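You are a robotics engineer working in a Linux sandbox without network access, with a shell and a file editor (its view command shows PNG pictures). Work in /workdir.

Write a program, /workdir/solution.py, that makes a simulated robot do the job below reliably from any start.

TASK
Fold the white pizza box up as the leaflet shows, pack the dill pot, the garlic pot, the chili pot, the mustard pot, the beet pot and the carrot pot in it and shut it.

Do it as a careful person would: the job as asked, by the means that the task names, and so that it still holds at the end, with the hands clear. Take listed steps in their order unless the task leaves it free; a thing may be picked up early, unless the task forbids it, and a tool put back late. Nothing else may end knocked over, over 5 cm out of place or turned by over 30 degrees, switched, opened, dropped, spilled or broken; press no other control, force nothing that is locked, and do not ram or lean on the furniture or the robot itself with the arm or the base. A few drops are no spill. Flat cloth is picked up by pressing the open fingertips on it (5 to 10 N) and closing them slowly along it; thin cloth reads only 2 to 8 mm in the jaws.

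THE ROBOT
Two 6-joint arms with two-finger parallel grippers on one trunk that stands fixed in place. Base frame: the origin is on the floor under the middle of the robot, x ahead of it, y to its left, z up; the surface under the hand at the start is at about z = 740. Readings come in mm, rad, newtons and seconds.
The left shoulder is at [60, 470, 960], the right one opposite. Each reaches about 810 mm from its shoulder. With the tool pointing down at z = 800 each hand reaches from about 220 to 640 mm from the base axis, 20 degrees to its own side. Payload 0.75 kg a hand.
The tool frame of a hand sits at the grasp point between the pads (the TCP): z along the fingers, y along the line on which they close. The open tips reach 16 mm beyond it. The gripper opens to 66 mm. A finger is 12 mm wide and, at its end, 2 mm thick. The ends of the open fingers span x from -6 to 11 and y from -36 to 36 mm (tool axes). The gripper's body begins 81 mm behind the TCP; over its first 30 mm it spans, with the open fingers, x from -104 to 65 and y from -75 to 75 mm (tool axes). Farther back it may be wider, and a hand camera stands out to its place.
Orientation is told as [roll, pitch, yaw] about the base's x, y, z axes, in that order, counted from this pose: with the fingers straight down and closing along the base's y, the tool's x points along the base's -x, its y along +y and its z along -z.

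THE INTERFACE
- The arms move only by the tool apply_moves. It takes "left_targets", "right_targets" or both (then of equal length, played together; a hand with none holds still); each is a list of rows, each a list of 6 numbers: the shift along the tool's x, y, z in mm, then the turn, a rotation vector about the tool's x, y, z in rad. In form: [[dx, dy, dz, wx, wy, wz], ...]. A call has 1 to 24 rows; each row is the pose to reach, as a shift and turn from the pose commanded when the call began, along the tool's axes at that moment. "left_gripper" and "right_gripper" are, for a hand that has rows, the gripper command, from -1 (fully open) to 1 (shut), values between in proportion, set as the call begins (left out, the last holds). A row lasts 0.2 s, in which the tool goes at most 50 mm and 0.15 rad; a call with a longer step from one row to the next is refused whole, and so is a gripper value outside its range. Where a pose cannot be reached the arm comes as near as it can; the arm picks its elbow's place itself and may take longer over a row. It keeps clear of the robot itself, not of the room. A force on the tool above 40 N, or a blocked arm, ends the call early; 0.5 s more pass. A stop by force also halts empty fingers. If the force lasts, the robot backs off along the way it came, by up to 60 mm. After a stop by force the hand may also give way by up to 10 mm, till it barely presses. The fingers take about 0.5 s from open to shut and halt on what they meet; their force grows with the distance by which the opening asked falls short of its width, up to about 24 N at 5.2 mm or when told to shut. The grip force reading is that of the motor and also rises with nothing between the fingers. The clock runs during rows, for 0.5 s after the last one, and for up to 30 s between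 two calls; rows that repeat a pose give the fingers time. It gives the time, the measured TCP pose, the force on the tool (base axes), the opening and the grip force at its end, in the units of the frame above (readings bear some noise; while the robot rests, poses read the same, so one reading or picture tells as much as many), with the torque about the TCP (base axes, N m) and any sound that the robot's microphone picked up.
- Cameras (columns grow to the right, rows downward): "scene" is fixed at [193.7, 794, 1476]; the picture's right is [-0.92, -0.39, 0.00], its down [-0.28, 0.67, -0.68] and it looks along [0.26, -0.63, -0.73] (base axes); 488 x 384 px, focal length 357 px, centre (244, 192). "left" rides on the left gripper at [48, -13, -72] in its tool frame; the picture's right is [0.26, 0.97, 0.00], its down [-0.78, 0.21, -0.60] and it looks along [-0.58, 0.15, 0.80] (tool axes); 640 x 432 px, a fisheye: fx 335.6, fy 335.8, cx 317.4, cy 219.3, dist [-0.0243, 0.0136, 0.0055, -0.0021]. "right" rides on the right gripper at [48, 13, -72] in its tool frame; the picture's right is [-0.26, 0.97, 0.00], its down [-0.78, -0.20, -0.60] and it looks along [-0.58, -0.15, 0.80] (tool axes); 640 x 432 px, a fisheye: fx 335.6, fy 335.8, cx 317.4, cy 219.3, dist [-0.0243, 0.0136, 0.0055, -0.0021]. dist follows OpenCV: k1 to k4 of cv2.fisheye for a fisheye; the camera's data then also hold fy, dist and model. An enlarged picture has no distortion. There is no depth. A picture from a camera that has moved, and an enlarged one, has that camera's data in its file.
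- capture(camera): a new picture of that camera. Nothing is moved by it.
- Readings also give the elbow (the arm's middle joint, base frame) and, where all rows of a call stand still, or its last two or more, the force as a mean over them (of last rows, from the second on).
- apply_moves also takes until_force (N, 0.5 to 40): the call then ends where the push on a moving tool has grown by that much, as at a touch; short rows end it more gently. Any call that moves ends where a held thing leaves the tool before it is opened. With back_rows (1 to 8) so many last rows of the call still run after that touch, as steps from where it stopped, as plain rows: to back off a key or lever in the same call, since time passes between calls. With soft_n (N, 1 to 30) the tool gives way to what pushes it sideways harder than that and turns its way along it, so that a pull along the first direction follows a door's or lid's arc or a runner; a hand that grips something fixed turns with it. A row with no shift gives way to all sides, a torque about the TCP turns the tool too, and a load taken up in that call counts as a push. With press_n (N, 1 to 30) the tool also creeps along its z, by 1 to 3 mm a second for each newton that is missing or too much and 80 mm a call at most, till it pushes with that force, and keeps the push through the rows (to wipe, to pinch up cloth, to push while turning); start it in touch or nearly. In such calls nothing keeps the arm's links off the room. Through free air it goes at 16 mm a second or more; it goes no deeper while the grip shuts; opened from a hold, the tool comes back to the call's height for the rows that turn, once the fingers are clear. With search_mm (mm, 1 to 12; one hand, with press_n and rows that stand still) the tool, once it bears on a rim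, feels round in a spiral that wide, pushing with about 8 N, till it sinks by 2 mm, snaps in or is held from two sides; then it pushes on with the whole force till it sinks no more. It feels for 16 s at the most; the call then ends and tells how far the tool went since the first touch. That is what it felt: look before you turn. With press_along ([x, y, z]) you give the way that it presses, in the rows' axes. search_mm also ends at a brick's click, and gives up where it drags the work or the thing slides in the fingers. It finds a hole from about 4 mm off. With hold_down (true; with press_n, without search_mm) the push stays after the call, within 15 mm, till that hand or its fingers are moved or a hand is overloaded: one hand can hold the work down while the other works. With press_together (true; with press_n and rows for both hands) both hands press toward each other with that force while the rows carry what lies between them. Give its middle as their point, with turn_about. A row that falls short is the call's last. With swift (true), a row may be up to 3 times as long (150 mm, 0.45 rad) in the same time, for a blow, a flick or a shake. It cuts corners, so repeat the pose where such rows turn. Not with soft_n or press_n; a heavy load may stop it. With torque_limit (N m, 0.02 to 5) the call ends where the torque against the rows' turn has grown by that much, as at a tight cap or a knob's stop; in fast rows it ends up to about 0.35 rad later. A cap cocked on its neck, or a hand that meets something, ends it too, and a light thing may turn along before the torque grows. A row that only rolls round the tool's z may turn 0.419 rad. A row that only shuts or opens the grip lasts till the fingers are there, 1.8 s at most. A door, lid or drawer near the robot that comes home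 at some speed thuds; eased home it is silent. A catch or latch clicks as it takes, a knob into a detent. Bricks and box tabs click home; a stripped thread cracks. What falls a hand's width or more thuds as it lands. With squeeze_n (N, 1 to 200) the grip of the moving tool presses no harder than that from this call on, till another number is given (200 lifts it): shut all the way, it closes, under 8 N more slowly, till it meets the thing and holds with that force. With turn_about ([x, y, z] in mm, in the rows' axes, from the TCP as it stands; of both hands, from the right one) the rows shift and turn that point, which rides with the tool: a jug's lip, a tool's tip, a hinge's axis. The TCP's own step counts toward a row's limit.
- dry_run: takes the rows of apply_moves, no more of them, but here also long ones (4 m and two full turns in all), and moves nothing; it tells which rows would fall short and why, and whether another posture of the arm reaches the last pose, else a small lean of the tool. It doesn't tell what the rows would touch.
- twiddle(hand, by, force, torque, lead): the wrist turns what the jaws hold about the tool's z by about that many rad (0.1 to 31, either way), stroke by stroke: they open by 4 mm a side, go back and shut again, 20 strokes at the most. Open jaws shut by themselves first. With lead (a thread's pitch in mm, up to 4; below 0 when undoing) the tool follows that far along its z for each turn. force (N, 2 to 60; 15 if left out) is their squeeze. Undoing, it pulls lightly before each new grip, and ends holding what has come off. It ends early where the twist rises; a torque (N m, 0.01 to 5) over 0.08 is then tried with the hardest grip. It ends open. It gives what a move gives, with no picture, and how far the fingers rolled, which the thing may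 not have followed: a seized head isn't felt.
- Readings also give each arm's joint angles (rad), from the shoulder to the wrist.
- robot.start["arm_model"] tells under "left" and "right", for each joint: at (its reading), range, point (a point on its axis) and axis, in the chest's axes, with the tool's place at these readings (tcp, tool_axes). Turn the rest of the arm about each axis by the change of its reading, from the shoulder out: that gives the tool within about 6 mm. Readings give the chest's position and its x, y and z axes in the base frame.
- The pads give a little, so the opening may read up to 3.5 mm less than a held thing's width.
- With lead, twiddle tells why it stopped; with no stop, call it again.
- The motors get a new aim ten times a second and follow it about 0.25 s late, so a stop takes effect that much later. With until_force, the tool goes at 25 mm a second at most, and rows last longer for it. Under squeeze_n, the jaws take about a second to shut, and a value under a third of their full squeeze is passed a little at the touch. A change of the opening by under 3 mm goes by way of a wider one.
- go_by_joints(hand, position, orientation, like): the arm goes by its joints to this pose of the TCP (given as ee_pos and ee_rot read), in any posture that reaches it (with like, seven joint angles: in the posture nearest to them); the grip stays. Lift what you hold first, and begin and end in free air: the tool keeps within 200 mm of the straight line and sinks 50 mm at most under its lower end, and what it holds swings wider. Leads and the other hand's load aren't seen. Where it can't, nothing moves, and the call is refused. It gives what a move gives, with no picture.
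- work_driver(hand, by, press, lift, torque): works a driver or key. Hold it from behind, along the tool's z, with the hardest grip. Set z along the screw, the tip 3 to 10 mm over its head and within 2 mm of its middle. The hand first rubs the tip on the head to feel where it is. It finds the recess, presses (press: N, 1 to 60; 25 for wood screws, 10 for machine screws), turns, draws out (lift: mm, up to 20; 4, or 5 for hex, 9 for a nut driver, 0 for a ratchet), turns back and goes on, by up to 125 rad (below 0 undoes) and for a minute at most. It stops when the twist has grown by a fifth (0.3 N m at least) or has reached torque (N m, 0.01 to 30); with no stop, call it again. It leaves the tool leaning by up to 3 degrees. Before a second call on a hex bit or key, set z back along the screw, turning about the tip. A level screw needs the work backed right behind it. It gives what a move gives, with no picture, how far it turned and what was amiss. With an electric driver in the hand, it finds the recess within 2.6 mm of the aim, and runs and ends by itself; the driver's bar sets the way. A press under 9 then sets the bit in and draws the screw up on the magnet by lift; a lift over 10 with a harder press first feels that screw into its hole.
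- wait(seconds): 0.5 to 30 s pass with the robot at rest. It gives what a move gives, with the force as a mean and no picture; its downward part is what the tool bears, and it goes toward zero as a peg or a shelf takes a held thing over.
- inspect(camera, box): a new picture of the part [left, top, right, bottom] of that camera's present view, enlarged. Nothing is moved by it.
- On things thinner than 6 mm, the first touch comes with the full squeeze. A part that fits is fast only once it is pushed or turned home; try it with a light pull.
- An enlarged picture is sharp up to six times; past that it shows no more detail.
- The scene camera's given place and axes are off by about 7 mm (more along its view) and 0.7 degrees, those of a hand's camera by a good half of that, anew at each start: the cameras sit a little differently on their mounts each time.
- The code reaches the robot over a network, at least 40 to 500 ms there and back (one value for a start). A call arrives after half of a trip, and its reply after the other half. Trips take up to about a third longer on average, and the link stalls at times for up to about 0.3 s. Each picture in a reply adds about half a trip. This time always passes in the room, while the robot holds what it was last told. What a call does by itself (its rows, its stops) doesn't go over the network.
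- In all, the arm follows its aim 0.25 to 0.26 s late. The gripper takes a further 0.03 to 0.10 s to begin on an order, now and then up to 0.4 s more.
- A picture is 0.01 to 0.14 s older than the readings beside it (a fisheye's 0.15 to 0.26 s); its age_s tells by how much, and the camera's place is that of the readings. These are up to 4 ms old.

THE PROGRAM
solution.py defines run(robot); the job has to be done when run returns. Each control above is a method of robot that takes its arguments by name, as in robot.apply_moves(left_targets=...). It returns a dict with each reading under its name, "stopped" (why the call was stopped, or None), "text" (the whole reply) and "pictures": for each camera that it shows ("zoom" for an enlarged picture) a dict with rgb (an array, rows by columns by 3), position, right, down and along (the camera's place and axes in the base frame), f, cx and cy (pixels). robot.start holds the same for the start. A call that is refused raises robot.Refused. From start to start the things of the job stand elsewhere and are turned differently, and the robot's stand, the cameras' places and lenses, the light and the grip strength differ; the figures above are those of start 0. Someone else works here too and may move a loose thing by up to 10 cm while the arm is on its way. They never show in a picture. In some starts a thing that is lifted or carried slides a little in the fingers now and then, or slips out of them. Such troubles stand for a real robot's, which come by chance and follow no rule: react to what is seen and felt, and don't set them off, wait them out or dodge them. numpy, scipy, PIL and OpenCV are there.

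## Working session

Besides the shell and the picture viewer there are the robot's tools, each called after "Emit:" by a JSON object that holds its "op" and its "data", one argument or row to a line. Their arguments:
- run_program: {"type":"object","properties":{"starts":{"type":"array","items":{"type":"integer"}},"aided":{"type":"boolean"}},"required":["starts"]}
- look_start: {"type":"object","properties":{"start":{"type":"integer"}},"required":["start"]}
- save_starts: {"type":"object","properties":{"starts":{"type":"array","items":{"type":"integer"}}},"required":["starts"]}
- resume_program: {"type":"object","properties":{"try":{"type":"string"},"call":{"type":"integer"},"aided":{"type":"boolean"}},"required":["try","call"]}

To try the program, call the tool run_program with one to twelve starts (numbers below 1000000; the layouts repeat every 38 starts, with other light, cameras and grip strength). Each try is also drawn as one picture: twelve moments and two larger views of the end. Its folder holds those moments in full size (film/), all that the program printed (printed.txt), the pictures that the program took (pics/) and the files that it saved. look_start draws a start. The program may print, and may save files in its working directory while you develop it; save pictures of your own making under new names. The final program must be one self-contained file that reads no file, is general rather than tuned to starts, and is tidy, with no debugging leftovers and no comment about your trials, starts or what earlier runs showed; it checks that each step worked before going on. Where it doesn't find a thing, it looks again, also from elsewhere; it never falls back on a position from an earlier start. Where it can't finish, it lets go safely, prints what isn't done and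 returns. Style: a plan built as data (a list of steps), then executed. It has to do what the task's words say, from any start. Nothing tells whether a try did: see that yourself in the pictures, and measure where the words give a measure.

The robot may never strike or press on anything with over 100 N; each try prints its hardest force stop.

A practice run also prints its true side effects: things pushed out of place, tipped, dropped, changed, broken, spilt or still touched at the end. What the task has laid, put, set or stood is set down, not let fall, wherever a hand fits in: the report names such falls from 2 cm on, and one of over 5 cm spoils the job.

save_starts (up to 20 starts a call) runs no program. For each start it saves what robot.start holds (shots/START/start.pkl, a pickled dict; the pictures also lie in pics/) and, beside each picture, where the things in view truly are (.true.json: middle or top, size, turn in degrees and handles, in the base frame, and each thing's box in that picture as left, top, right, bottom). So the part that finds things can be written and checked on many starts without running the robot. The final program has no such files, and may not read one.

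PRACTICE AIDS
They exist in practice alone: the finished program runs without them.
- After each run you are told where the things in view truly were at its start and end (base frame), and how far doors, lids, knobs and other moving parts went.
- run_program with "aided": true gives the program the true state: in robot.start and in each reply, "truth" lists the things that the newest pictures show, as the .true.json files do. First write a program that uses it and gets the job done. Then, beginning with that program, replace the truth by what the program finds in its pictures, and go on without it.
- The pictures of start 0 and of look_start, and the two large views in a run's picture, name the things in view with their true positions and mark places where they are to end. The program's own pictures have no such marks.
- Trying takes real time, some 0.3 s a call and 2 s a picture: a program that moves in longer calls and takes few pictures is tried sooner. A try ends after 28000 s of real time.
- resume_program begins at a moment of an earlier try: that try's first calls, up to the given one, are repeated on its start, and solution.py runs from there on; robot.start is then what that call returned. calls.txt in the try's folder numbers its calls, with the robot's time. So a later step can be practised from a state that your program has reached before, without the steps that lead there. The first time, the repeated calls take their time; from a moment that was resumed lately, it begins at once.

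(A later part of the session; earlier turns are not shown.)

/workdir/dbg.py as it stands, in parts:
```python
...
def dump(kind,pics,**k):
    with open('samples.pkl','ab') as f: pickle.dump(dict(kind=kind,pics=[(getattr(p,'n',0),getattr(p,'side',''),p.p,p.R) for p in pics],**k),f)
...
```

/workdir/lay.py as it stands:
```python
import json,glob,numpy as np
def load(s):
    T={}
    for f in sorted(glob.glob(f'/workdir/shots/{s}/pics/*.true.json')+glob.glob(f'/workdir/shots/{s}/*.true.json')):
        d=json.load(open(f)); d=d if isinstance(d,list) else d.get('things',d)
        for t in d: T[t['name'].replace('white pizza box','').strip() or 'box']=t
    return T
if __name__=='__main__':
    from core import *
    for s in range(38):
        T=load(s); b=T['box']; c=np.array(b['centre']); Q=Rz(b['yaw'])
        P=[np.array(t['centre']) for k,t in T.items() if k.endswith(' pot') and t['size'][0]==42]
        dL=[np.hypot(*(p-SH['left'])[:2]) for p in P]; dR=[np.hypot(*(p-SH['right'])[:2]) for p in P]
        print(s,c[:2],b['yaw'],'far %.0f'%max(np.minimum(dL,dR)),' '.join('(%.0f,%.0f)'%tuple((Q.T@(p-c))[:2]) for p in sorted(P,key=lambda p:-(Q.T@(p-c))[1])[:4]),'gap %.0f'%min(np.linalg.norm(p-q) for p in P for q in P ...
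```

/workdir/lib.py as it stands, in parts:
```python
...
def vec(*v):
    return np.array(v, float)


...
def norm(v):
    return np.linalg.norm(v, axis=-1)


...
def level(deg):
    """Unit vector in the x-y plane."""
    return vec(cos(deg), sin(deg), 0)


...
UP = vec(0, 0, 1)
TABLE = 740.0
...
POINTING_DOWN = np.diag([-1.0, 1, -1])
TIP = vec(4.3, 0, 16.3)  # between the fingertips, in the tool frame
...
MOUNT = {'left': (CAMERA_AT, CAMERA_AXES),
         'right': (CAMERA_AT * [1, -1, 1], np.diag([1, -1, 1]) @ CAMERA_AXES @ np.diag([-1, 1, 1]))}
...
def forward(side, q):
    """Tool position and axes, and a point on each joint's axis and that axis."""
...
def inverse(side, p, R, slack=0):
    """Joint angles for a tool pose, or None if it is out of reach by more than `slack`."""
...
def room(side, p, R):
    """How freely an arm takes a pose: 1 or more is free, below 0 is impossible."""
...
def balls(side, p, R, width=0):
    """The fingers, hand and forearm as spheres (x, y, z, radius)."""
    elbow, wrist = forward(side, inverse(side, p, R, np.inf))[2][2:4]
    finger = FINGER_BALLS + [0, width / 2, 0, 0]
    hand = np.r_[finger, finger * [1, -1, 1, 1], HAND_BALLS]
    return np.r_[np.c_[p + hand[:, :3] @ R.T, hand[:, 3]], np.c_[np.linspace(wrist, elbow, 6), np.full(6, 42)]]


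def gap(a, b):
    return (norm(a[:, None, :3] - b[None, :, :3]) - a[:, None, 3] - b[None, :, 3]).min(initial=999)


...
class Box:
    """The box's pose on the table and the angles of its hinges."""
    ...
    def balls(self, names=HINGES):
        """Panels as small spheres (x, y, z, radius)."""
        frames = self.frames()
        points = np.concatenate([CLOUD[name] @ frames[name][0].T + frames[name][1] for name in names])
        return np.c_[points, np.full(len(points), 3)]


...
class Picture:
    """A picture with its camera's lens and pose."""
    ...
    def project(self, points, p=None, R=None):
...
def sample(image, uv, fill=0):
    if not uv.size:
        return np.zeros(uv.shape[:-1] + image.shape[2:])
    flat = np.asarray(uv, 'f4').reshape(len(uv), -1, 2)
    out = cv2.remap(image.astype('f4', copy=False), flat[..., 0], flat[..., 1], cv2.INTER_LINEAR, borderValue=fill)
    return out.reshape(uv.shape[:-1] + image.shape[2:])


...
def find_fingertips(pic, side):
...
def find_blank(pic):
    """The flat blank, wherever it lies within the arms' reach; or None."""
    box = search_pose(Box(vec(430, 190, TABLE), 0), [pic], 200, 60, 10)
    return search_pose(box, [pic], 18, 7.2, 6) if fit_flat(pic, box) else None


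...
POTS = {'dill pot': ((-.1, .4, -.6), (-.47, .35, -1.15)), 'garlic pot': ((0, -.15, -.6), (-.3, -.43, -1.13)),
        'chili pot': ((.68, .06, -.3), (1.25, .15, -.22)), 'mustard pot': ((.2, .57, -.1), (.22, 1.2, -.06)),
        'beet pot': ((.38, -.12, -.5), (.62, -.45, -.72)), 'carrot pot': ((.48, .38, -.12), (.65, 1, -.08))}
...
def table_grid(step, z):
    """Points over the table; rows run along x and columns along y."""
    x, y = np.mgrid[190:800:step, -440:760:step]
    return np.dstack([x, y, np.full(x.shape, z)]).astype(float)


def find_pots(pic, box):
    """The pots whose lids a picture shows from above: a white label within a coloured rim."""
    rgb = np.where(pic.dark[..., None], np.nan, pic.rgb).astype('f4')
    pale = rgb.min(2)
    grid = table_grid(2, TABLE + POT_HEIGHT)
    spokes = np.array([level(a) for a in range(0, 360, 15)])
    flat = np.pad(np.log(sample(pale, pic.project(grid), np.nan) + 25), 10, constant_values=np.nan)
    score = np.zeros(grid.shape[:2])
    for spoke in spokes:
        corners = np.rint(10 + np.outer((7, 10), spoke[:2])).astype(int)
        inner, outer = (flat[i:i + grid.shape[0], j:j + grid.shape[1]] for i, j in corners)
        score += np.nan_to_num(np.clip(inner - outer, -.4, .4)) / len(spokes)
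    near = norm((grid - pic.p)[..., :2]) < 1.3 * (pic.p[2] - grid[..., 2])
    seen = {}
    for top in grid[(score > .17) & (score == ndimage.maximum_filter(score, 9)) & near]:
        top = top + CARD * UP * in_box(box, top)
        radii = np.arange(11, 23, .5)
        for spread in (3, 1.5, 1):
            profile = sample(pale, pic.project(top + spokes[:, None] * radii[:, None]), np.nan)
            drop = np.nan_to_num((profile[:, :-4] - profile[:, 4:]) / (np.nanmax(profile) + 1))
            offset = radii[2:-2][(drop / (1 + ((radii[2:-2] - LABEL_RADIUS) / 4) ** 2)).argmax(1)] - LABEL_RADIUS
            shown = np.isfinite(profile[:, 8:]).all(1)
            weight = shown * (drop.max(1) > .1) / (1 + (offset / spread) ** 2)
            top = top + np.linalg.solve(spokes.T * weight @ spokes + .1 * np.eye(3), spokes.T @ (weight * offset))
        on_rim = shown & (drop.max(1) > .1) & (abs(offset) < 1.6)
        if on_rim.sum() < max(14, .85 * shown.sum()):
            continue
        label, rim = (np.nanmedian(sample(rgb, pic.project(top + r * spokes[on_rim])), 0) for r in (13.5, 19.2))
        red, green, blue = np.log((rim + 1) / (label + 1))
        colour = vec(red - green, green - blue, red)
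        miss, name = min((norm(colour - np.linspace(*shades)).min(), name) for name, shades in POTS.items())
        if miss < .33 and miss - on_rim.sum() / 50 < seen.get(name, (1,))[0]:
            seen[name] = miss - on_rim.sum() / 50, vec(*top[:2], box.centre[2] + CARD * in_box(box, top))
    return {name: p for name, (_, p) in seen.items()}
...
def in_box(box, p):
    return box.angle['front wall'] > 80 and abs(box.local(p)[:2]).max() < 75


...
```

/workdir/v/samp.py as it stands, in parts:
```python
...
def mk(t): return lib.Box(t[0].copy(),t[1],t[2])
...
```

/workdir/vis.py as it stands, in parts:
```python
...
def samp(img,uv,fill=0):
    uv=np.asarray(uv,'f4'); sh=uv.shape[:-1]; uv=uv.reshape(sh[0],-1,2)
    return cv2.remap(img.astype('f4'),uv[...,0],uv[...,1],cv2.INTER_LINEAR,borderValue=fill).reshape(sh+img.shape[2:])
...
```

Emit:
{"op": "save_starts", "data": {
  "starts": [1040,1041,1042,1043,1044,1045,1046,1047,1048,1049,1050,1051,1052,1053,1054,1055,1056,1057,1058,1059]
}}

```text
shots/1040: start.pkl, pics/000_scene.true.json, pics/000_right.true.json, pics/000_left.true.json
shots/1041: start.pkl, pics/000_scene.true.json, pics/000_right.true.json, pics/000_left.true.json
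shots/1042: start.pkl, pics/000_scene.true.json, pics/000_right.true.json, pics/000_left.true.json
shots/1043: start.pkl, pics/000_scene.true.json, pics/000_right.true.json, pics/000_left.true.json
shots/1044: start.pkl, pics/000_scene.true.json, pics/000_right.true.json, pics/000_left.true.json
shots/1045: start.pkl, pics/000_scene.true.json, pics/000_right.true.json, pics/000_left.true.json
shots/1046: start.pkl, pics/000_scene.true.json, pics/000_right.true.json, pics/000_left.true.json
shots/1047: start.pkl, pics/000_scene.true.json, pics/000_right.true.json, pics/000_left.true.json
shots/1048: start.pkl, pics/000_scene.true.json, pics/000_right.true.json, pics/000_left.true.json
shots/1049: start.pkl, pics/000_scene.true.json, pics/000_right.true.json, pics/000_left.true.json
shots/1050: start.pkl, pics/000_scene.true.json, pics/000_right.true.json, pics/000_left.true.json
shots/1051: start.pkl, pics/000_scene.true.json, pics/000_right.true.json, pics/000_left.true.json
shots/1052: start.pkl, pics/000_scene.true.json, pics/000_right.true.json, pics/000_left.true.json
shots/1053: start.pkl, pics/000_scene.true.json, pics/000_right.true.json, pics/000_left.true.json
shots/1054: start.pkl, pics/000_scene.true.json, pics/000_right.true.json, pics/000_left.true.json
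shots/1055: start.pkl, pics/000_scene.true.json, pics/000_right.true.json, pics/000_left.true.json
shots/1056: start.pkl, pics/000_scene.true.json, pics/000_right.true.json, pics/000_left.true.json
shots/1057: start.pkl, pics/000_scene.true.json, pics/000_right.true.json, pics/000_left.true.json
shots/1058: start.pkl, pics/000_scene.true.json, pics/000_right.true.json, pics/000_left.true.json
shots/1059: start.pkl, pics/000_scene.true.json, pics/000_right.true.json, pics/000_left.true.json
```

Emit:
{"op": "save_starts", "data": {
  "starts": [1060,1061,1062,1063,1064,1065,1066,1067,1068,1069,1070,1071,1072,1073,1074,1075,1076,1077,1078,1079]
}}

```text
shots/1060: start.pkl, pics/000_scene.true.json, pics/000_right.true.json, pics/000_left.true.json
shots/1061: start.pkl, pics/000_scene.true.json, pics/000_right.true.json, pics/000_left.true.json
shots/1062: start.pkl, pics/000_scene.true.json, pics/000_right.true.json, pics/000_left.true.json
shots/1063: start.pkl, pics/000_scene.true.json, pics/000_right.true.json, pics/000_left.true.json
shots/1064: start.pkl, pics/000_scene.true.json, pics/000_right.true.json, pics/000_left.true.json
shots/1065: start.pkl, pics/000_scene.true.json, pics/000_right.true.json, pics/000_left.true.json
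shots/1066: start.pkl, pics/000_scene.true.json, pics/000_right.true.json, pics/000_left.true.json
shots/1067: start.pkl, pics/000_scene.true.json, pics/000_right.true.json, pics/000_left.true.json
shots/1068: start.pkl, pics/000_scene.true.json, pics/000_right.true.json, pics/000_left.true.json
shots/1069: start.pkl, pics/000_scene.true.json, pics/000_right.true.json, pics/000_left.true.json
shots/1070: start.pkl, pics/000_scene.true.json, pics/000_right.true.json, pics/000_left.true.json
shots/1071: start.pkl, pics/000_scene.true.json, pics/000_right.true.json, pics/000_left.true.json
shots/1072: start.pkl, pics/000_scene.true.json, pics/000_right.true.json, pics/000_left.true.json
shots/1073: start.pkl, pics/000_scene.true.json, pics/000_right.true.json, pics/000_left.true.json
shots/1074: start.pkl, pics/000_scene.true.json, pics/000_right.true.json, pics/000_left.true.json
shots/1075: start.pkl, pics/000_scene.true.json, pics/000_right.true.json, pics/000_left.true.json
shots/1076: start.pkl, pics/000_scene.true.json, pics/000_right.true.json, pics/000_left.true.json
shots/1077: start.pkl, pics/000_scene.true.json, pics/000_right.true.json, pics/000_left.true.json
shots/1078: start.pkl, pics/000_scene.true.json, pics/000_right.true.json, pics/000_left.true.json
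shots/1079: start.pkl, pics/000_scene.true.json, pics/000_right.true.json, pics/000_left.true.json
```

```bash
cd /workdir; cat > v/early.py <<'E'
import sys,pickle,glob,os,warnings; sys.path.insert(0,'/workdir'); warnings.simplefilter('ignore')
from lib import *
from lay import load
for S in map(int,sys.argv[1:]):
    st=pickle.load(open(f'/workdir/shots/{S}/start.pkl','rb')); T=load(S); out=[]; flag=''
    b=find_blank(Picture(st['pictures']['scene'])); t=Box(vec(*T['box']['centre'][:2],740),T['box']['yaw'])
    out.append('none' if not b else 'e%.0f/%.0f'%(norm(b.centre-t.centre),b.yaw-t.yaw))
    if not b or norm(b.centre-t.centre)>45 or abs(b.yaw-t.yaw)>6: flag+=' BLANK'
    B=[]
    for h in ('left','right'):
        p,R=np.array(st[h+'_ee_pos']),Rotation.from_euler('xyz',st[h+'_ee_rot']).as_matrix()@POINTING_DOWN
        q=np.delete(st[h+'_joint angles'],2); B.append(balls(h,p,R,66))
        if room(h,p,R)<.2: flag+=f' ROOM{h[0]}{room(h,p,R):.2f}'
        if norm(forward(h,q)[0]-p)>2 or abs(inverse(h,p,R,99)-q).max()>.03: flag+=f' KIN{h[0]} {abs(inverse(h,p,R,99)-q).max():.2f}'
        pic=Picture(st['pictures'][h]); tips=find_fingertips(pic,h)
        exp=pic.project(TIP+np.outer([-1,1] if h=='left' else [1,-1],[0,32.9,0]),*MOUNT[h]); d=tips-exp
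        out.append('%s tips %s dark %.2f'%(h[0],d.round().astype(int).tolist(),pic.dark.mean()))
        if abs(d).max()>25 or abs(d[0]-d[1]).max()>16: flag+=' TIPS'
        if pic.dark.mean()>.52 or pic.dark.mean()<.25: flag+=' DARK'
        P=find_pots(pic,t); bad=[n for n in P if n in T and norm(P[n][:2]-T[n]['centre'][:2])>45]
        vis=[n for n in POTS if n in T and all(sample(pic.dark,pic.project(vec(*T[n]['centre'][:2],765)+45*np.array([level(a) for a in range(0,360,45)])),1)<.1) and norm(pic.p[:2]-T[n]['centre'][:2])<1.1*(pic.p[2]-765)]
        out.append(f'pots {len(P)}')
        if bad: flag+=f' WRONG{bad}'
        if set(vis)-set(P): flag+=f' MISSED{set(vis)-set(P)}'
    print(S,*out,'gap %.0f'%gap(*B),flag and '<<'+flag,flush=True)
E
(python v/early.py $(seq 1000 1039) > /tmp/c1.txt 2>&1 & python v/early.py $(seq 1040 1079) > /tmp/c2.txt 2>&1; wait); cat /tmp/c1.txt /tmp/c2.txt | grep -c .; cat /tmp/c1.txt /tmp/c2.txt | grep "<<\|Error"; cat /tmp/c1.txt /tmp/c2.txt | awk '{print $2}' | tr '\n' ' '; cat /tmp/c1.txt /tmp/c2.txt | grep -o "gap [-0-9]*" | sort -k2 -n | head -3
```

```text
80
1001 e13/2 l tips [[0, 0], [1, 3]] dark 0.29 pots 3 r tips [[0, 1], [-4, 3]] dark 0.30 pots 2 gap 283 << MISSED{'beet pot'}
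1003 e11/3 l tips [[-2, 15], [-13, 12]] dark 0.29 pots 4 r tips [[11, -7], [-6, -1]] dark 0.29 pots 5 gap 121 << TIPS MISSED{'garlic pot'}
1008 e9/2 l tips [[10, 5], [2, 4]] dark 0.31 pots 2 r tips [[-5, 8], [-10, 7]] dark 0.33 pots 5 gap 159 << WRONG['mustard pot']
1014 e25/2 l tips [[-9, -4], [1, -2]] dark 0.33 pots 1 r tips [[15, -10], [0, -6]] dark 0.30 pots 0 gap 535 << MISSED{'chili pot'}
1025 e7/-3 l tips [[24, -12], [7, -12]] dark 0.34 pots 3 r tips [[5, -32], [-15, -24]] dark 0.32 pots 6 gap 183 << TIPS TIPS
1026 e18/-1 l tips [[14, 10], [9, 9]] dark 0.30 pots 4 r tips [[13, -11], [-12, -4]] dark 0.33 pots 6 gap 167 << TIPS
1027 e15/-1 l tips [[2, -1], [-7, -2]] dark 0.31 pots 2 r tips [[6, -14], [-2, -10]] dark 0.32 pots 2 gap 271 << ROOMl0.05
1032 e19/0 l tips [[-14, -10], [1, -5]] dark 0.29 pots 3 r tips [[-8, 7], [9, 2]] dark 0.34 pots 4 gap 234 << TIPS
1033 e16/-1 l tips [[12, 8], [1, 7]] dark 0.31 pots 3 r tips [[12, -2], [15, -4]] dark 0.31 pots 0 gap 750 << MISSED{'chili pot'}
1035 e34/0 l tips [[12, -4], [11, -2]] dark 0.33 pots 2 r tips [[-5, -10], [12, -11]] dark 0.36 pots 6 gap 130 << TIPS
1036 e13/2 l tips [[4, 6], [2, 6]] dark 0.30 pots 5 r tips [[-7, 30], [6, 26]] dark 0.31 pots 6 gap 205 << TIPS
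1038 e24/1 l tips [[-4, 0], [-10, 0]] dark 0.29 pots 3 r tips [[-7, 13], [10, 7]] dark 0.33 pots 4 gap 136 << TIPS
1040 e13/-2 l tips [[-12, 0], [9, 3]] dark 0.27 pots 2 r tips [[-7, 8], [-3, 7]] dark 0.31 pots 3 gap 164 << TIPS
1041 e25/3 l tips [[-1, 4], [3, 6]] dark 0.29 pots 3 r tips [[21, -3], [11, -1]] dark 0.31 pots 4 gap 144 << MISSED{'garlic pot'}
1047 e8/-1 l tips [[-11, -9], [8, -3]] dark 0.28 pots 1 r tips [[12, -11], [5, -8]] dark 0.33 pots 5 gap 229 << TIPS
1051 e12/0 l tips [[-4, -22], [4, -14]] dark 0.33 pots 2 r tips [[-21, 9], [-4, 5]] dark 0.33 pots 1 gap 309 << MISSED{'garlic pot'} TIPS
1052 e9/2 l tips [[-22, -21], [-2, -15]] dark 0.29 pots 0 r tips [[-11, 0], [-8, 0]] dark 0.33 pots 6 gap 144 << TIPS
1054 e2/0 l tips [[19, 1], [2, 0]] dark 0.32 pots 4 r tips [[-6, -7], [0, -6]] dark 0.35 pots 6 gap 148 << TIPS
1063 e10/1 l tips [[2, 25], [-13, 18]] dark 0.28 pots 4 r tips [[9, -11], [9, -12]] dark 0.34 pots 5 gap 174 << TIPS
1068 e9/-2 l tips [[-4, 4], [-2, 5]] dark 0.33 pots 2 r tips [[7, -5], [-2, -2]] dark 0.30 pots 2 gap 189 << WRONG['mustard pot'] MISSED{'beet pot'}
1069 e9/-1 l tips [[11, 3], [5, 1]] dark 0.31 pots 3 r tips [[14, -10], [-12, 1]] dark 0.34 pots 4 gap 90 << MISSED{'mustard pot'} TIPS MISSED{'dill pot', 'carrot pot'}
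1070 e17/0 l tips [[-6, 15], [-20, 11]] dark 0.28 pots 2 r tips [[4, 2], [-16, 8]] dark 0.30 pots 4 gap 274 << TIPS
1079 e10/-1 l tips [[1, 10], [-4, 9]] dark 0.33 pots 3 r tips [[2, 11], [5, 10]] dark 0.31 pots 5 gap 90 << WRONG['carrot pot']
e9/1 e13/2 e8/-2 e11/3 e12/2 e14/1 e7/0 e20/1 e9/2 e2/-1 e8/1 e24/-1 e11/-1 e8/0 e25/2 e3/-2 e4/0 e38/1 e18/2 e8/-1 e9/-1 e8/2 e13/1 e10/-0 e14/1 e7/-3 e18/-1 e15/-1 e7/0 e9/-1 e8/-2 e11/-1 e19/0 e16/-1 e12/-2 e34/0 e13/2 e13/-1 e24/1 e15/2 e13/-2 e25/3 e10/2 e15/1 e9/0 e8/1 e13/-2 e8/-1 e11/1 e14/-1 e17/-1 e12/0 e9/2 e19/-2 e2/0 e12/1 e17/2 e11/-1 e15/-1 e8/-2 e18/1 e12/-0 e7/1 e10/1 e8/-1 e24/-1 e11/0 e4/-1 e9/-2 e9/-1 e17/0 e10/1 e11/-2 e11/0 e8/2 e5/-1 e33/-1 e13/2 e10/2 e10/-1 gap 69
gap 88
gap 90
```

```bash
cd /workdir; cat > v/early2.py <<'E'
import sys,pickle,glob,os,warnings; sys.path.insert(0,'/workdir'); warnings.simplefilter('ignore')
from lib import *
from lay import load
I=[]; mode=sys.argv[2]
for a in sys.argv[3:]:
    S,h=int(a[:-1]),{'l':'left','r':'right'}[a[-1]]
    st=pickle.load(open(f'/workdir/shots/{S}/start.pkl','rb')); T=load(S); t=Box(vec(*T['box']['centre'][:2],740),T['box']['yaw'])
    pic=Picture(st['pictures'][h]); im=np.ascontiguousarray(st['pictures'][h]['rgb'][...,::-1]).astype('u1')
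    for u in find_fingertips(pic,h): cv2.circle(im,tuple(np.int32(u+.5)),2,(0,0,255),-1)
    for n,p in find_pots(pic,t).items():
        u=tuple(np.int32(pic.project(p+25*UP))); cv2.putText(im,n[:4]+(' %.0f'%norm(p[:2]-T[n]['centre'][:2]) if n in T else ''),(u[0]+10,u[1]-14),0,.5,(0,255,0),1)
    im=im[60:260,140:500].copy() if mode=='t' else cv2.resize(im,None,fx=.72,fy=.72,interpolation=cv2.INTER_AREA)
    cv2.putText(im,a,(3,14),0,.5,(0,255,255)); I.append(im)
while len(I)%3: I.append(I[0]*0)
cv2.imwrite(sys.argv[1],np.vstack([np.hstack(I[i:i+3]) for i in range(0,len(I),3)]))
E
python v/early2.py /tmp/a.png t 1025l 1025r 1036r 1026r 1069r 1063l 1052l 1040l 1070l; python v/early2.py /tmp/b.png p 1008l 1008r 1068l 1068r 1079l 1079r 1069l 1069r 1003r
```

```text
(no output)
```

View /tmp/a.png

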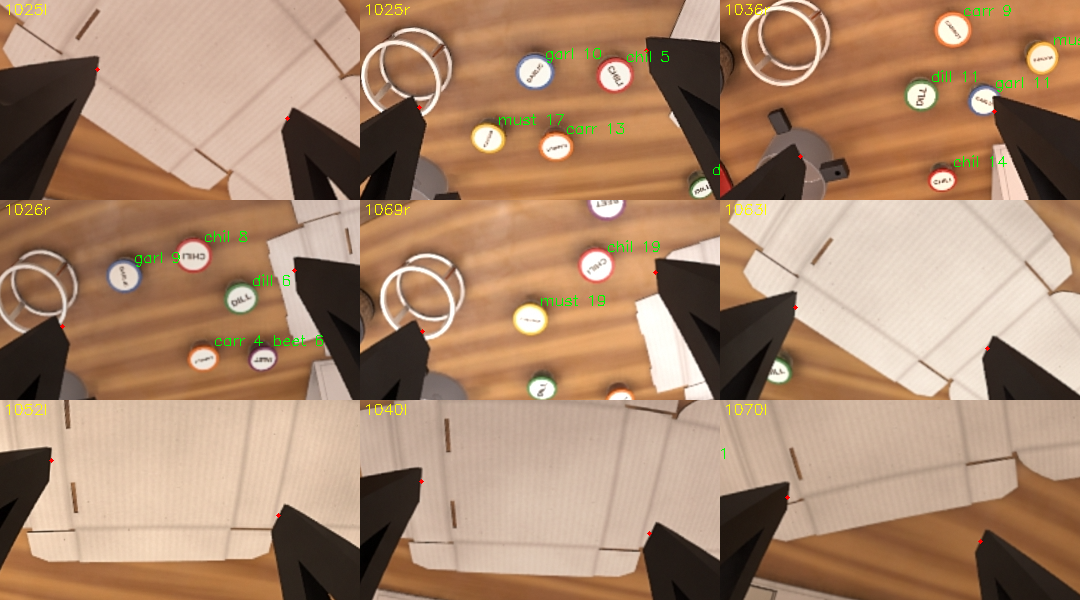

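View /tmp/b.png

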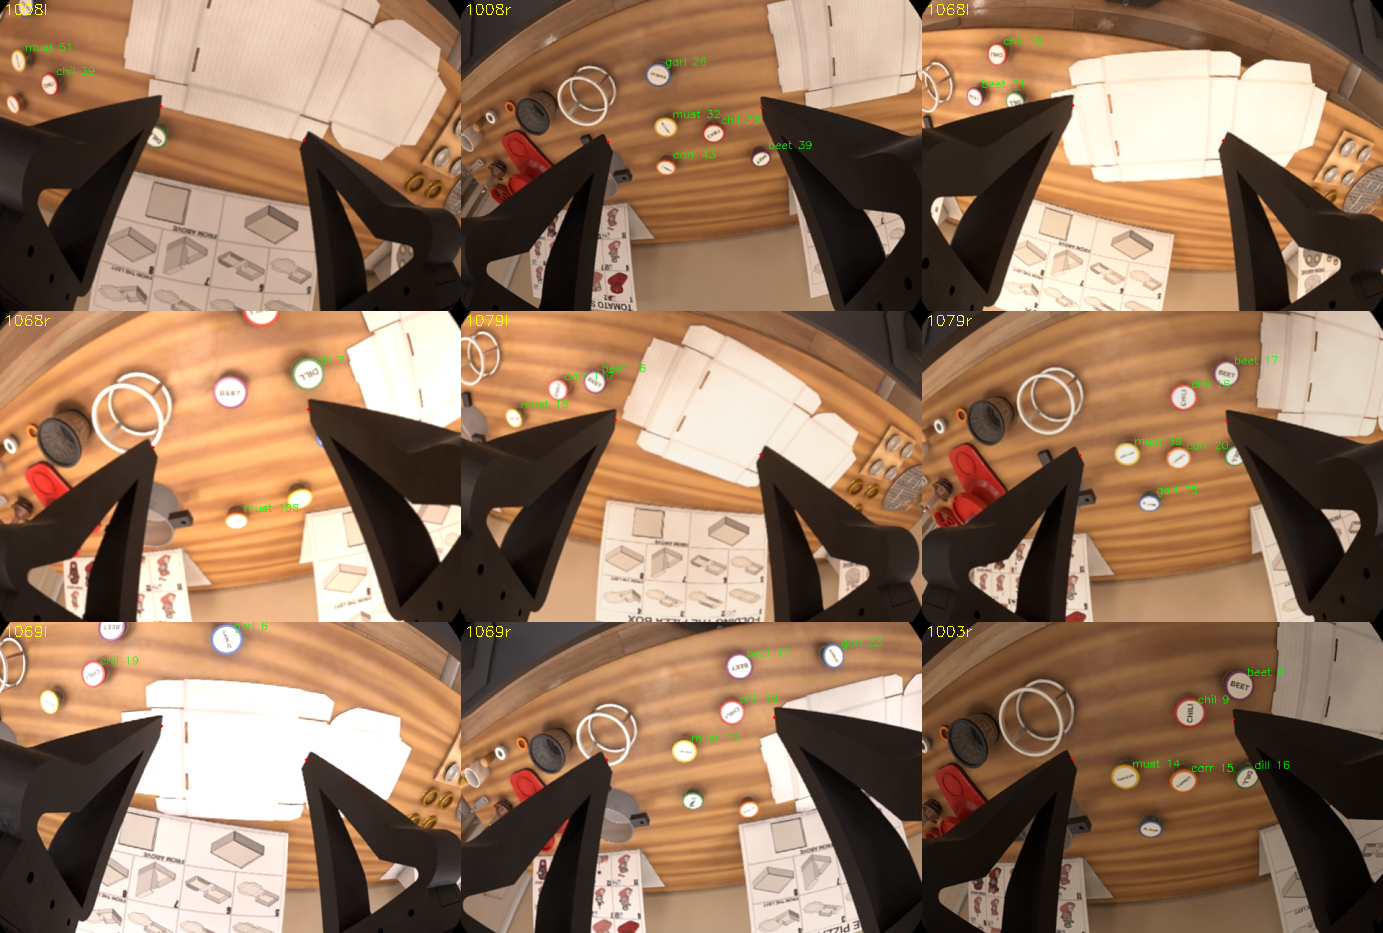

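```bash
cd /workdir; head -c 700 shots/1068/pics/000_right.true.json; echo; cat > v/potdata.py <<'E'
import sys,pickle,glob,os,json,warnings,inspect; sys.path.insert(0,'/workdir'); warnings.simplefilter('ignore')
import lib as L
from lib import *
from lay import load
src=inspect.getsource(L.find_pots).replace('def find_pots','def cands').replace('seen = {}','seen = []').replace('score > .17','score > .12')
src=src[:src.index('        if on_rim.sum() <')]+'''        if on_rim.sum()<8: continue
        label, rim = (np.nanmedian(sample(rgb, pic.project(top + r * spokes[on_rim])), 0) for r in (13.5, 19.2))
        i,j=np.unravel_index(norm((grid-top)[...,:2]).argmin(),score.shape)
        prof=np.nanmedian(sample(rgb, pic.project(top + spokes[on_rim][:,None]*np.arange(10,27.1,1)[:,None])),0)
        seen.append(dict(top=top,uv=pic.project(top),label=label,rim=rim,on=on_rim.sum(),shown=shown.sum(),dist=norm(top-pic.p),score=score[max(i-2,0):i+3,max(j-2,0):j+3].max(),prof=prof))
    return seen
'''
exec(src,L.__dict__)
out=[]
for S in map(int,sys.argv[2:]):
    st=pickle.load(open(f'/workdir/shots/{S}/start.pkl','rb')); T=load(S); t=Box(vec(*T['box']['centre'][:2],740),T['box']['yaw'])
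    for h in ('left','right'):
        pic=Picture(st['pictures'][h]); d=json.load(open(f'/workdir/shots/{S}/pics/000_{h}.true.json')); d=d if isinstance(d,list) else d['things']
        key=[k for k in d[0] if 'box' in k][0]
        B={x['name']:x[key] for x in d if x['name'] in POTS}
        uv=pic.project(table_grid(8,TABLE)); c=sample(pic.rgb,uv)[sample(pic.dark,uv,1)<.1]; wood=np.median(c[c[:,2]<.62*c[:,0]],0)
        for c in L.cands(pic,t):
            c['name']=next((n for n,b in B.items() if norm(c['uv']-[(b[0]+b[2])/2,(b[1]+b[3])/2])<.35*max(b[2]-b[0],b[3]-b[1],30)),None)
            out.append(c|dict(S=S,h=h,wood=wood))
pickle.dump(out,open(sys.argv[1],'wb'))
E
(python v/potdata.py /tmp/p1.pkl $(seq 0 37) $(seq 1000 1020) & python v/potdata.py /tmp/p2.pkl $(seq 1021 1079); wait)
cat > /tmp/an.py <<'E'
import pickle,numpy as np,sys; sys.path.insert(0,'/workdir')
from lib import *
np.set_printoptions(precision=2,suppress=True,linewidth=200)
C=pickle.load(open('/tmp/p1.pkl','rb'))+pickle.load(open('/tmp/p2.pkl','rb'))
P=[c for c in C if c['name']]; print(len(C),len(P))
r=np.array([np.log(c['label']/c['wood']) for c in P if c['label'].max()<245]); print('label/wood',r.mean(0),r.std(0),'chroma',np.diff(r).mean(0),np.diff(r).std(0))
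print('clipped',sum(c['label'].max()>250 for c in P),sum(c['label'].min()>250 for c in P))
W={(c['S'],c['h']):c['wood'] for c in C}; w=sorted(W.items(),key=lambda x:x[1].sum()); print([(k,v.astype(int).tolist()) for k,v in w[:5]+w[-12:]])
for c in C:
    R,G,B=np.log((c['rim']+1)/(c['label']+1)); col=vec(R-G,G-B,R); miss,n=min((norm(col-np.linspace(*s)).min(),n) for n,s in POTS.items())
    shape=c['on']>=max(14,.85*c['shown']) and c['score']>.17
    if (c['name'] and c['shown']>20 and (not shape or miss>.3 or n!=c['name'])) or (not c['name'] and shape and miss<.45): print(c['S'],c['h'][0],c['name'],'->',n,'%.2f'%miss,col,c['label'].astype(int),c['rim'].astype(int),c['on'],c['shown'],'d%.0f s%.2f'%(c['dist'],c['score']))
E
python /tmp/an.py
```

```text
{"time_s": 0.0, "things": [{"name": "white pizza box", "centre": [418.0, 157.0, 741.0], "size": [173.0, 183.0, 3.0], "yaw": 16.0, "tilt": 0, "foot_top_z": [740.0, 743.0], "box": [517, -83, 695, 170]}, {"name": "dill pot", "centre": [409.0, -115.0, 752.0], "size": [42.0, 42.0, 25.0], "yaw": -77.0, "tilt": 0, "foot_top_z": [740.0, 765.0], "box": [402, 62, 454, 114]}, {"name": "white pizza box inside", "top": [417.0, 159.0, 743.0], "size": [146.0, 146.0], "yaw": 16.0}, {"name": "garlic pot", "centre": [504.0, -96.0, 752.0], "size": [42.0, 42.0, 25.0], "yaw": -161.0, "tilt": 0, "foot_top_z": [740.0, 765.0], "box": [437, 167, 449, 191]}, {"name": "chili pot", "centre": [320.0, -152.0, 752.0], "siTraceback (most recent call last):
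  File "/workdir/v/potdata.py", line 20, in <module>
    B={x['name']:x[key] for x in d if x['name'] in POTS}
                 ~^^^^^
KeyError: 'box'
Traceback (most recent call last):
  File "/workdir/v/potdata.py", line 20, in <module>
    B={x['name']:x[key] for x in d if x['name'] in POTS}
                 ~^^^^^
KeyError: 'box'
Traceback (most recent call last):
  File "/tmp/an.py", line 4, in <module>
    C=pickle.load(open('/tmp/p1.pkl','rb'))+pickle.load(open('/tmp/p2.pkl','rb'))
                  ~~~~^^^^^^^^^^^^^^^^^^^^
FileNotFoundError: [Errno 2] No such file or directory: '/tmp/p1.pkl'
```

```bash
cd /workdir; sed -i "s/key=\[k for k in d\[0\] if 'box' in k\]\[0\]/key='box'/; s/if x\['name'\] in POTS}/if x['name'] in POTS and key in x}/" v/potdata.py
(python v/potdata.py /tmp/p1.pkl $(seq 0 37) $(seq 1000 1020) & python v/potdata.py /tmp/p2.pkl $(seq 1021 1079); wait); python /tmp/an.py
```

```text
4892 2655
label/wood [0.44 0.76 1.14] [0.08 0.07 0.08] chroma [0.32 0.37] [0.03 0.03]
clipped 1455 256
[((1056, 'left'), [104, 66, 39]), ((1003, 'right'), [116, 77, 45]), ((1004, 'right'), [123, 79, 45]), ((1038, 'right'), [122, 85, 52]), ((1066, 'left'), [123, 85, 53]), ((1072, 'left'), [198, 139, 88]), ((1015, 'left'), [206, 138, 84]), ((1072, 'right'), [198, 139, 91]), ((1068, 'left'), [210, 140, 83]), ((1071, 'left'), [206, 142, 88]), ((1071, 'right'), [207, 141, 88]), ((1045, 'right'), [208, 142, 91]), ((1075, 'left'), [212, 143, 90]), ((1023, 'right'), [211, 145, 93]), ((10, 'right'), [215, 145, 95]), ((1069, 'left'), [213, 150, 102]), ((1068, 'right'), [243, 165, 105])]
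6 l chili pot -> chili pot 0.18 [ 0.53  0.12 -0.36] [253 202 185] [175  82  66] 9 24 d466 s0.15
7 l carrot pot -> carrot pot 0.25 [ 0.34  0.18 -0.06] [255 238 212] [240 159 118] 20 24 d508 s0.40
7 l garlic pot -> garlic pot 0.01 [-0.05 -0.2  -0.7 ] [254 242 223] [125 125 142] 15 21 d574 s0.31
10 l carrot pot -> carrot pot 0.09 [ 0.42  0.49 -0.09] [255 254 249] [232 151  90] 20 24 d424 s0.40
18 l dill pot -> dill pot 0.10 [-0.18  0.31 -0.84] [238 211 187] [103 109  71] 17 21 d396 s0.35
20 l mustard pot -> mustard pot 0.18 [ 0.27  0.71 -0.26] [255 237 199] [196 138  57] 19 24 d431 s0.40
21 r None -> dill pot 0.37 [ 0.24  0.4  -0.46] [249 240 219] [157 118  72] 21 24 d469 s0.40
21 r None -> dill pot 0.39 [ 0.27  0.35 -0.52] [253 241 218] [151 109  69] 21 24 d469 s0.40
22 l dill pot -> carrot pot 0.36 [0.37 0.07 0.03] [108 131  88] [110  92  58] 11 24 d432 s0.15
23 l garlic pot -> garlic pot 0.28 [ 0.09  0.03 -0.41] [254 248 224] [168 150 132] 8 24 d425 s0.14
34 l dill pot -> dill pot 0.33 [-0.08  0.15 -0.39] [250 249 240] [169 182 151] 23 24 d497 s0.40
1000 r garlic pot -> garlic pot 0.07 [-0.02 -0.24 -0.64] [255 232 203] [134 125 140] 8 24 d332 s0.13
1001 r beet pot -> beet pot 0.08 [ 0.43 -0.15 -0.62] [239 213 190] [127  73  77] 17 22 d449 s0.38
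1003 r garlic pot -> garlic pot 0.04 [-0.04 -0.23 -0.68] [195 180 157] [ 98  94 104] 10 24 d449 s0.37
1009 l dill pot -> carrot pot 0.38 [ 0.17  0.21 -0.26] [127 142 104] [98 92 54] 8 24 d486 s0.12
1014 l chili pot -> chili pot 0.28 [ 0.43  0.03 -0.19] [242 223 201] [199 119 104] 14 24 d455 s0.38
1019 l garlic pot -> garlic pot 0.25 [ 0.04 -0.01 -0.39] [220 191 171] [148 124 112] 8 24 d381 s0.13
1033 l chili pot -> chili pot 0.26 [ 0.42  0.09 -0.3 ] [242 230 223] [180 111  98] 16 22 d540 s0.37
1038 r garlic pot -> garlic pot 0.32 [ 0.02  0.01 -0.33] [201 191 172] [144 134 119] 8 24 d305 s0.12
1041 r garlic pot -> garlic pot 0.04 [-0.04 -0.17 -0.6 ] [251 230 197] [137 131 134] 19 24 d476 s0.38
1047 l garlic pot -> garlic pot 0.08 [ 0.06 -0.11 -0.56] [228 219 207] [130 118 124] 17 21 d549 s0.36
1047 r None -> dill pot 0.38 [ 0.27  0.37 -0.49] [239 216 200] [146 100  64] 24 24 d539 s0.40
1047 r None -> dill pot 0.36 [ 0.24  0.34 -0.51] [239 213 197] [144 100  65] 24 24 d539 s0.40
1047 r None -> dill pot 0.39 [ 0.28  0.37 -0.49] [243 216 199] [148  99  62] 24 24 d539 s0.40
1047 r None -> dill pot 0.33 [ 0.22  0.37 -0.51] [242 214 196] [144 102  64] 24 24 d539 s0.40
1048 r mustard pot -> garlic pot 0.42 [ 0.08  0.07 -0.25] [234 218 198] [183 157 133] 8 24 d340 s0.13
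1050 l beet pot -> beet pot 0.23 [ 0.21  0.02 -0.46] [235 209 211] [148 107 106] 10 24 d453 s0.15
1052 l mustard pot -> mustard pot 0.10 [ 0.16  0.51 -0.03] [254 232 198] [246 190  97] 11 21 d362 s0.39
1055 l garlic pot -> garlic pot 0.31 [ 0.04 -0.01 -0.32] [231 233 221] [167 161 153] 8 24 d445 s0.13
1057 l garlic pot -> garlic pot 0.20 [ 0.1   0.02 -0.65] [207 204 205] [107  96  94] 9 24 d486 s0.18
1068 r beet pot -> chili pot 0.34 [ 0.44 -0.13 -0.16] [254 254 254] [217 139 159] 24 24 d297 s0.40
1068 r carrot pot -> mustard pot 0.22 [ 0.23  0.37 -0.02] [255 254 254] [250 198 136] 24 24 d429 s0.40
1068 r carrot pot -> mustard pot 0.20 [ 0.24  0.39 -0.02] [255 254 254] [250 196 132] 24 24 d429 s0.40
1069 l mustard pot -> mustard pot 0.21 [ 0.06  0.45 -0.  ] [255 255 252] [254 239 150] 20 24 d437 s0.40
1069 r chili pot -> chili pot 0.31 [ 0.49  0.06 -0.05] [255 254 254] [241 146 138] 24 24 d404 s0.40
1069 r dill pot -> dill pot 0.29 [-0.11  0.22 -0.38] [254 254 254] [173 194 155] 15 24 d500 s0.38
1069 r carrot pot -> carrot pot 0.28 [ 0.25  0.24 -0.02] [254 254 252] [250 193 151] 16 24 d531 s0.40
1071 l garlic pot -> garlic pot 0.19 [-0.03 -0.1  -0.42] [254 254 253] [166 171 188] 14 24 d462 s0.38
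1079 l chili pot -> carrot pot 0.26 [ 0.56  0.14 -0.07] [255 252 250] [236 132 114] 24 24 d457 s0.40
1079 l chili pot -> carrot pot 0.25 [ 0.56  0.14 -0.07] [255 252 250] [237 133 114] 24 24 d457 s0.40
1079 l chili pot -> carrot pot 0.25 [ 0.56  0.15 -0.08] [255 252 250] [236 133 113] 24 24 d457 s0.40
```

```bash
cd /workdir; cat v/samp.py; ls runs/063_start88/ | head; python - <<'E'
import pickle
f=open('/workdir/runs/063_start88/samples.pkl','rb')
while 1:
    d=pickle.load(f)
    if d['kind']=='pots': print(d); break
E
```

```text
import sys,pickle,json,os,re,functools,numpy as np,cv2
sys.path.insert(0,'/workdir')
from PIL import Image
import lib
def load(run):
    out=[]
    with open(f'/workdir/runs/{run}/samples.pkl','rb') as f:
        while True:
            try: out.append(pickle.load(f))
            except EOFError: break
    return out
@functools.cache
def names(run):
    calls={int(m.group(1)) for l in open(f'/workdir/runs/{run}/log.txt') for m in [re.match(r'(\d+) [a-z_<]',l)] if m}
    fs=sorted((f[:-4] for f in os.listdir(f'/workdir/runs/{run}/pics') if f.endswith('png') and not f.startswith('000')),key=lambda f:int(f.split('_')[0]))
    caps=[n for n in range(1,max(calls)+3) if n not in calls]
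    return dict(zip(caps,fs))
def pic(run,rec,k=0):
    n,side,p,R=rec
    f=f'/workdir/runs/{run}/pics/'+(names(run)[n] if n else '000_'+('scene','left','right')[k])
    d=json.load(open(f+'.json')); d['rgb']=np.array(Image.open(f+'.png').convert('RGB'))
    P=lib.Picture(d)
    if n: assert np.linalg.norm(P.p-p)<60,(f,P.p,p); P.p,P.R=p,R
    P.file=f; return P
def mk(t): return lib.Box(t[0].copy(),t[1],t[2])
def draw(P,box,img=None,col=(0,255,0),k=1):
    img=cv2.resize(P.rgb,None,fx=k,fy=k,interpolation=cv2.INTER_CUBIC) if img is None else img
    for n,(R,p) in box.frames().items():
        c=np.array(lib.PANELS[n].corners); c=np.c_[c,np.full(len(c),1.5)]@R.T+p
        pts=np.concatenate([np.linspace(a,b,8) for a,b in zip(c,np.roll(c,-1,0))])
        cv2.polylines(img,[((P.project(pts)+.5)*k*8-4).astype('i4')],True,col,1,cv2.LINE_AA,3)
    return img
def sheet(ims,cols,out,scale=1):
    ims=[cv2.resize(i,None,fx=scale,fy=scale,interpolation=cv2.INTER_AREA) if scale!=1 else i for i in ims]
    while len(ims)%cols: ims.append(np.zeros_like(ims[0]))
    Image.fromarray(np.vstack([np.hstack(ims[i:i+cols]) for i in range(0,len(ims),cols)])).save(out)
def label(img,t):
    cv2.putText(img,str(t),(4,20),0,.65,(0,0,0),4); cv2.putText(img,str(t),(4,20),0,.65,(255,255,0),1); return img
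def show(r,k=0,truth=False):
    s=load(r['run'])[r['i']]; P=pic(r['run'],s['pics'][k]); b=mk(r['truth'] if truth else r['got']); e=lib.outline(b,P); off,st=lib.measure(P,e,5); st=st/(1+(off/1.5)**4)
    img=P.rgb.copy()
    for uv,q in zip(e.uv,st): cv2.circle(img,(uv*8).astype(int),11,(int(255*(1-q)),int(255*q),0),-1,cv2.LINE_AA,3)
    return label(img,f"{r['run']}:{r['i']}")
calls.txt
film
film.png
log.txt
pics
printed.txt
samples.pkl
solution.py
{'kind': 'pots', 'pics': [(39, 'right', array([ 347.38058837,  -95.43369387, 1101.43173408]), array([[-0.4221741 ,  0.72701914,  0.54149941],
       [ 0.90645812,  0.33585093,  0.25585977],
       [ 0.00414771,  0.5989324 , -0.80077598]]))], 'truth': {'dill pot': array([ 421.71972098, -102.25283642,  739.25250116]), 'garlic pot': array([324.13180165, -48.49785525, 739.25250116]), 'chili pot': array([457.44435852,  -8.52583779, 739.25250116]), 'mustard pot': array([ 278.56958222, -121.14827962,  739.25250116]), 'beet pot': array([532.61196367,  12.89450619, 739.25250116]), 'carrot pot': array([ 514.5702695 , -121.97023076,  739.25250116])}, 'box': (array([371.18456504, 217.36678871, 739.25250116]), np.float64(2.754483599251057), {'front wall': 0.0, 'wall top': 0.0, 'inner wall': 0.0, 'back wall': 0.0, 'lid': 0.0, 'lid flap': 0.0, 'left side': 0.0, 'left front ear': 0.0, 'left back ear': 0.0, 'left lid wing': 0.0, 'right side': 0.0, 'right front ear': 0.0, 'right back ear': 0.0, 'right lid wing': 0.0}), 'got': {'garlic pot': array([326.93227567, -45.45850321, 739.25250116]), 'dill pot': array([424.9604954 , -98.91293396, 739.25250116]), 'chili pot': array([459.53573713,  -5.62954   , 739.25250116]), 'carrot pot': array([ 517.83115764, -117.93381103,  739.25250116]), 'beet pot': array([534.15710228,  16.9548479 , 739.25250116])}}
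```

```bash
cd /workdir; cat > v/potdata2.py <<'E'
import sys; sys.path.insert(0,'/workdir/v'); argv=sys.argv[:]; sys.argv=['x','/tmp/none.pkl']
from potdata import *
import samp
out=[]
for run in argv[2:]:
    run=run.split('/')[-1]
    if run.endswith('97'): continue
    for s in samp.load(run):
        if s['kind']!='pots': continue
        pic=samp.pic(run,s['pics'][0]); box=samp.mk(s['box'])
        uv=pic.project(table_grid(8,TABLE)); c=sample(pic.rgb,uv)[sample(pic.dark,uv,1)<.1]; wood=np.median(c[c[:,2]<.62*c[:,0]],0)
        for c in L.cands(pic,box):
            c['name']=next((n for n,p in s['truth'].items() if norm((c['top']-p)[:2])<16),None)
            out.append(c|dict(S=run[-2:],h=pic.file.split('/')[-1],wood=wood,inbox=in_box(box,c['top'])))
pickle.dump(out,open(argv[1],'wb'))
E
(python v/potdata2.py /tmp/p3.pkl runs/063_start8* runs/063_start9[01] & python v/potdata2.py /tmp/p4.pkl runs/063_start9[2-8]; wait)
cat > /tmp/an2.py <<'E'
import pickle,numpy as np,sys; sys.path.insert(0,'/workdir')
from lib import *
np.set_printoptions(precision=2,suppress=True,linewidth=200)
C=sum((pickle.load(open(f'/tmp/p{i}.pkl','rb')) for i in (1,2,3,4)),[])
P=[c for c in C if c['name'] and c['on']>=max(14,.85*c['shown']) and c['score']>.17]
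for t,sel in (('shots',lambda c:'inbox' not in c),('run out',lambda c:c.get('inbox') is not None and not c['inbox']),('in',lambda c:c.get('inbox'))):
    r=np.array([np.log(c['label']/c['wood']) for c in P if c['label'].max()<245 and sel(c)]); print(t,len(r),'label/wood',r.mean(0),r.std(0),np.diff(r).std(0),r[:,0].min(),r[:,0].max())
K=np.exp([.44,.76,1.14])
for n in POTS:
    Q=[c for c in P if c['name']==n and c['rim'].max()<245]
    X=np.array([c['rim']/np.where(c['label']>245,np.maximum(c['label'],c['wood']*K),c['label']) for c in Q]); m=X.min(1)/X.max(1) if n not in('dill pot','garlic pot') else X.mean(1)
    o=np.argsort(m); k=len(o)//40; print(n,len(o),'pale',X[o[-k:]].mean(0),'mid',np.median(X,0),'deep',X[o[:k]].mean(0))
E
python /tmp/an2.py
```

```text
shots 849 label/wood [0.44 0.77 1.15] [0.06 0.06 0.07] [0.03 0.03] 0.2654534 0.59858847
run out 616 label/wood [0.38 0.68 1.04] [0.08 0.1  0.11] [0.03 0.02] 0.22466388 0.6218432
in 254 label/wood [0.43 0.75 1.13] [0.05 0.04 0.04] [0.02 0.03] 0.32189524 0.53102684
dill pot 745 pale [0.55 0.63 0.49] mid [0.43 0.54 0.39] deep [0.36 0.48 0.32]
garlic pot 553 pale [0.56 0.59 0.69] mid [0.42 0.46 0.62] deep [0.38 0.39 0.5 ]
chili pot 991 pale [0.74 0.44 0.42] mid [0.75 0.33 0.31] deep [0.75 0.25 0.2 ]
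mustard pot 630 pale [0.88 0.79 0.5 ] mid [0.9  0.75 0.37] deep [0.92 0.75 0.25]
beet pot 602 pale [0.58 0.42 0.49] mid [0.52 0.32 0.43] deep [0.49 0.26 0.4 ]
carrot pot 932 pale [0.85 0.62 0.47] mid [0.87 0.52 0.32] deep [0.9  0.49 0.23]
```

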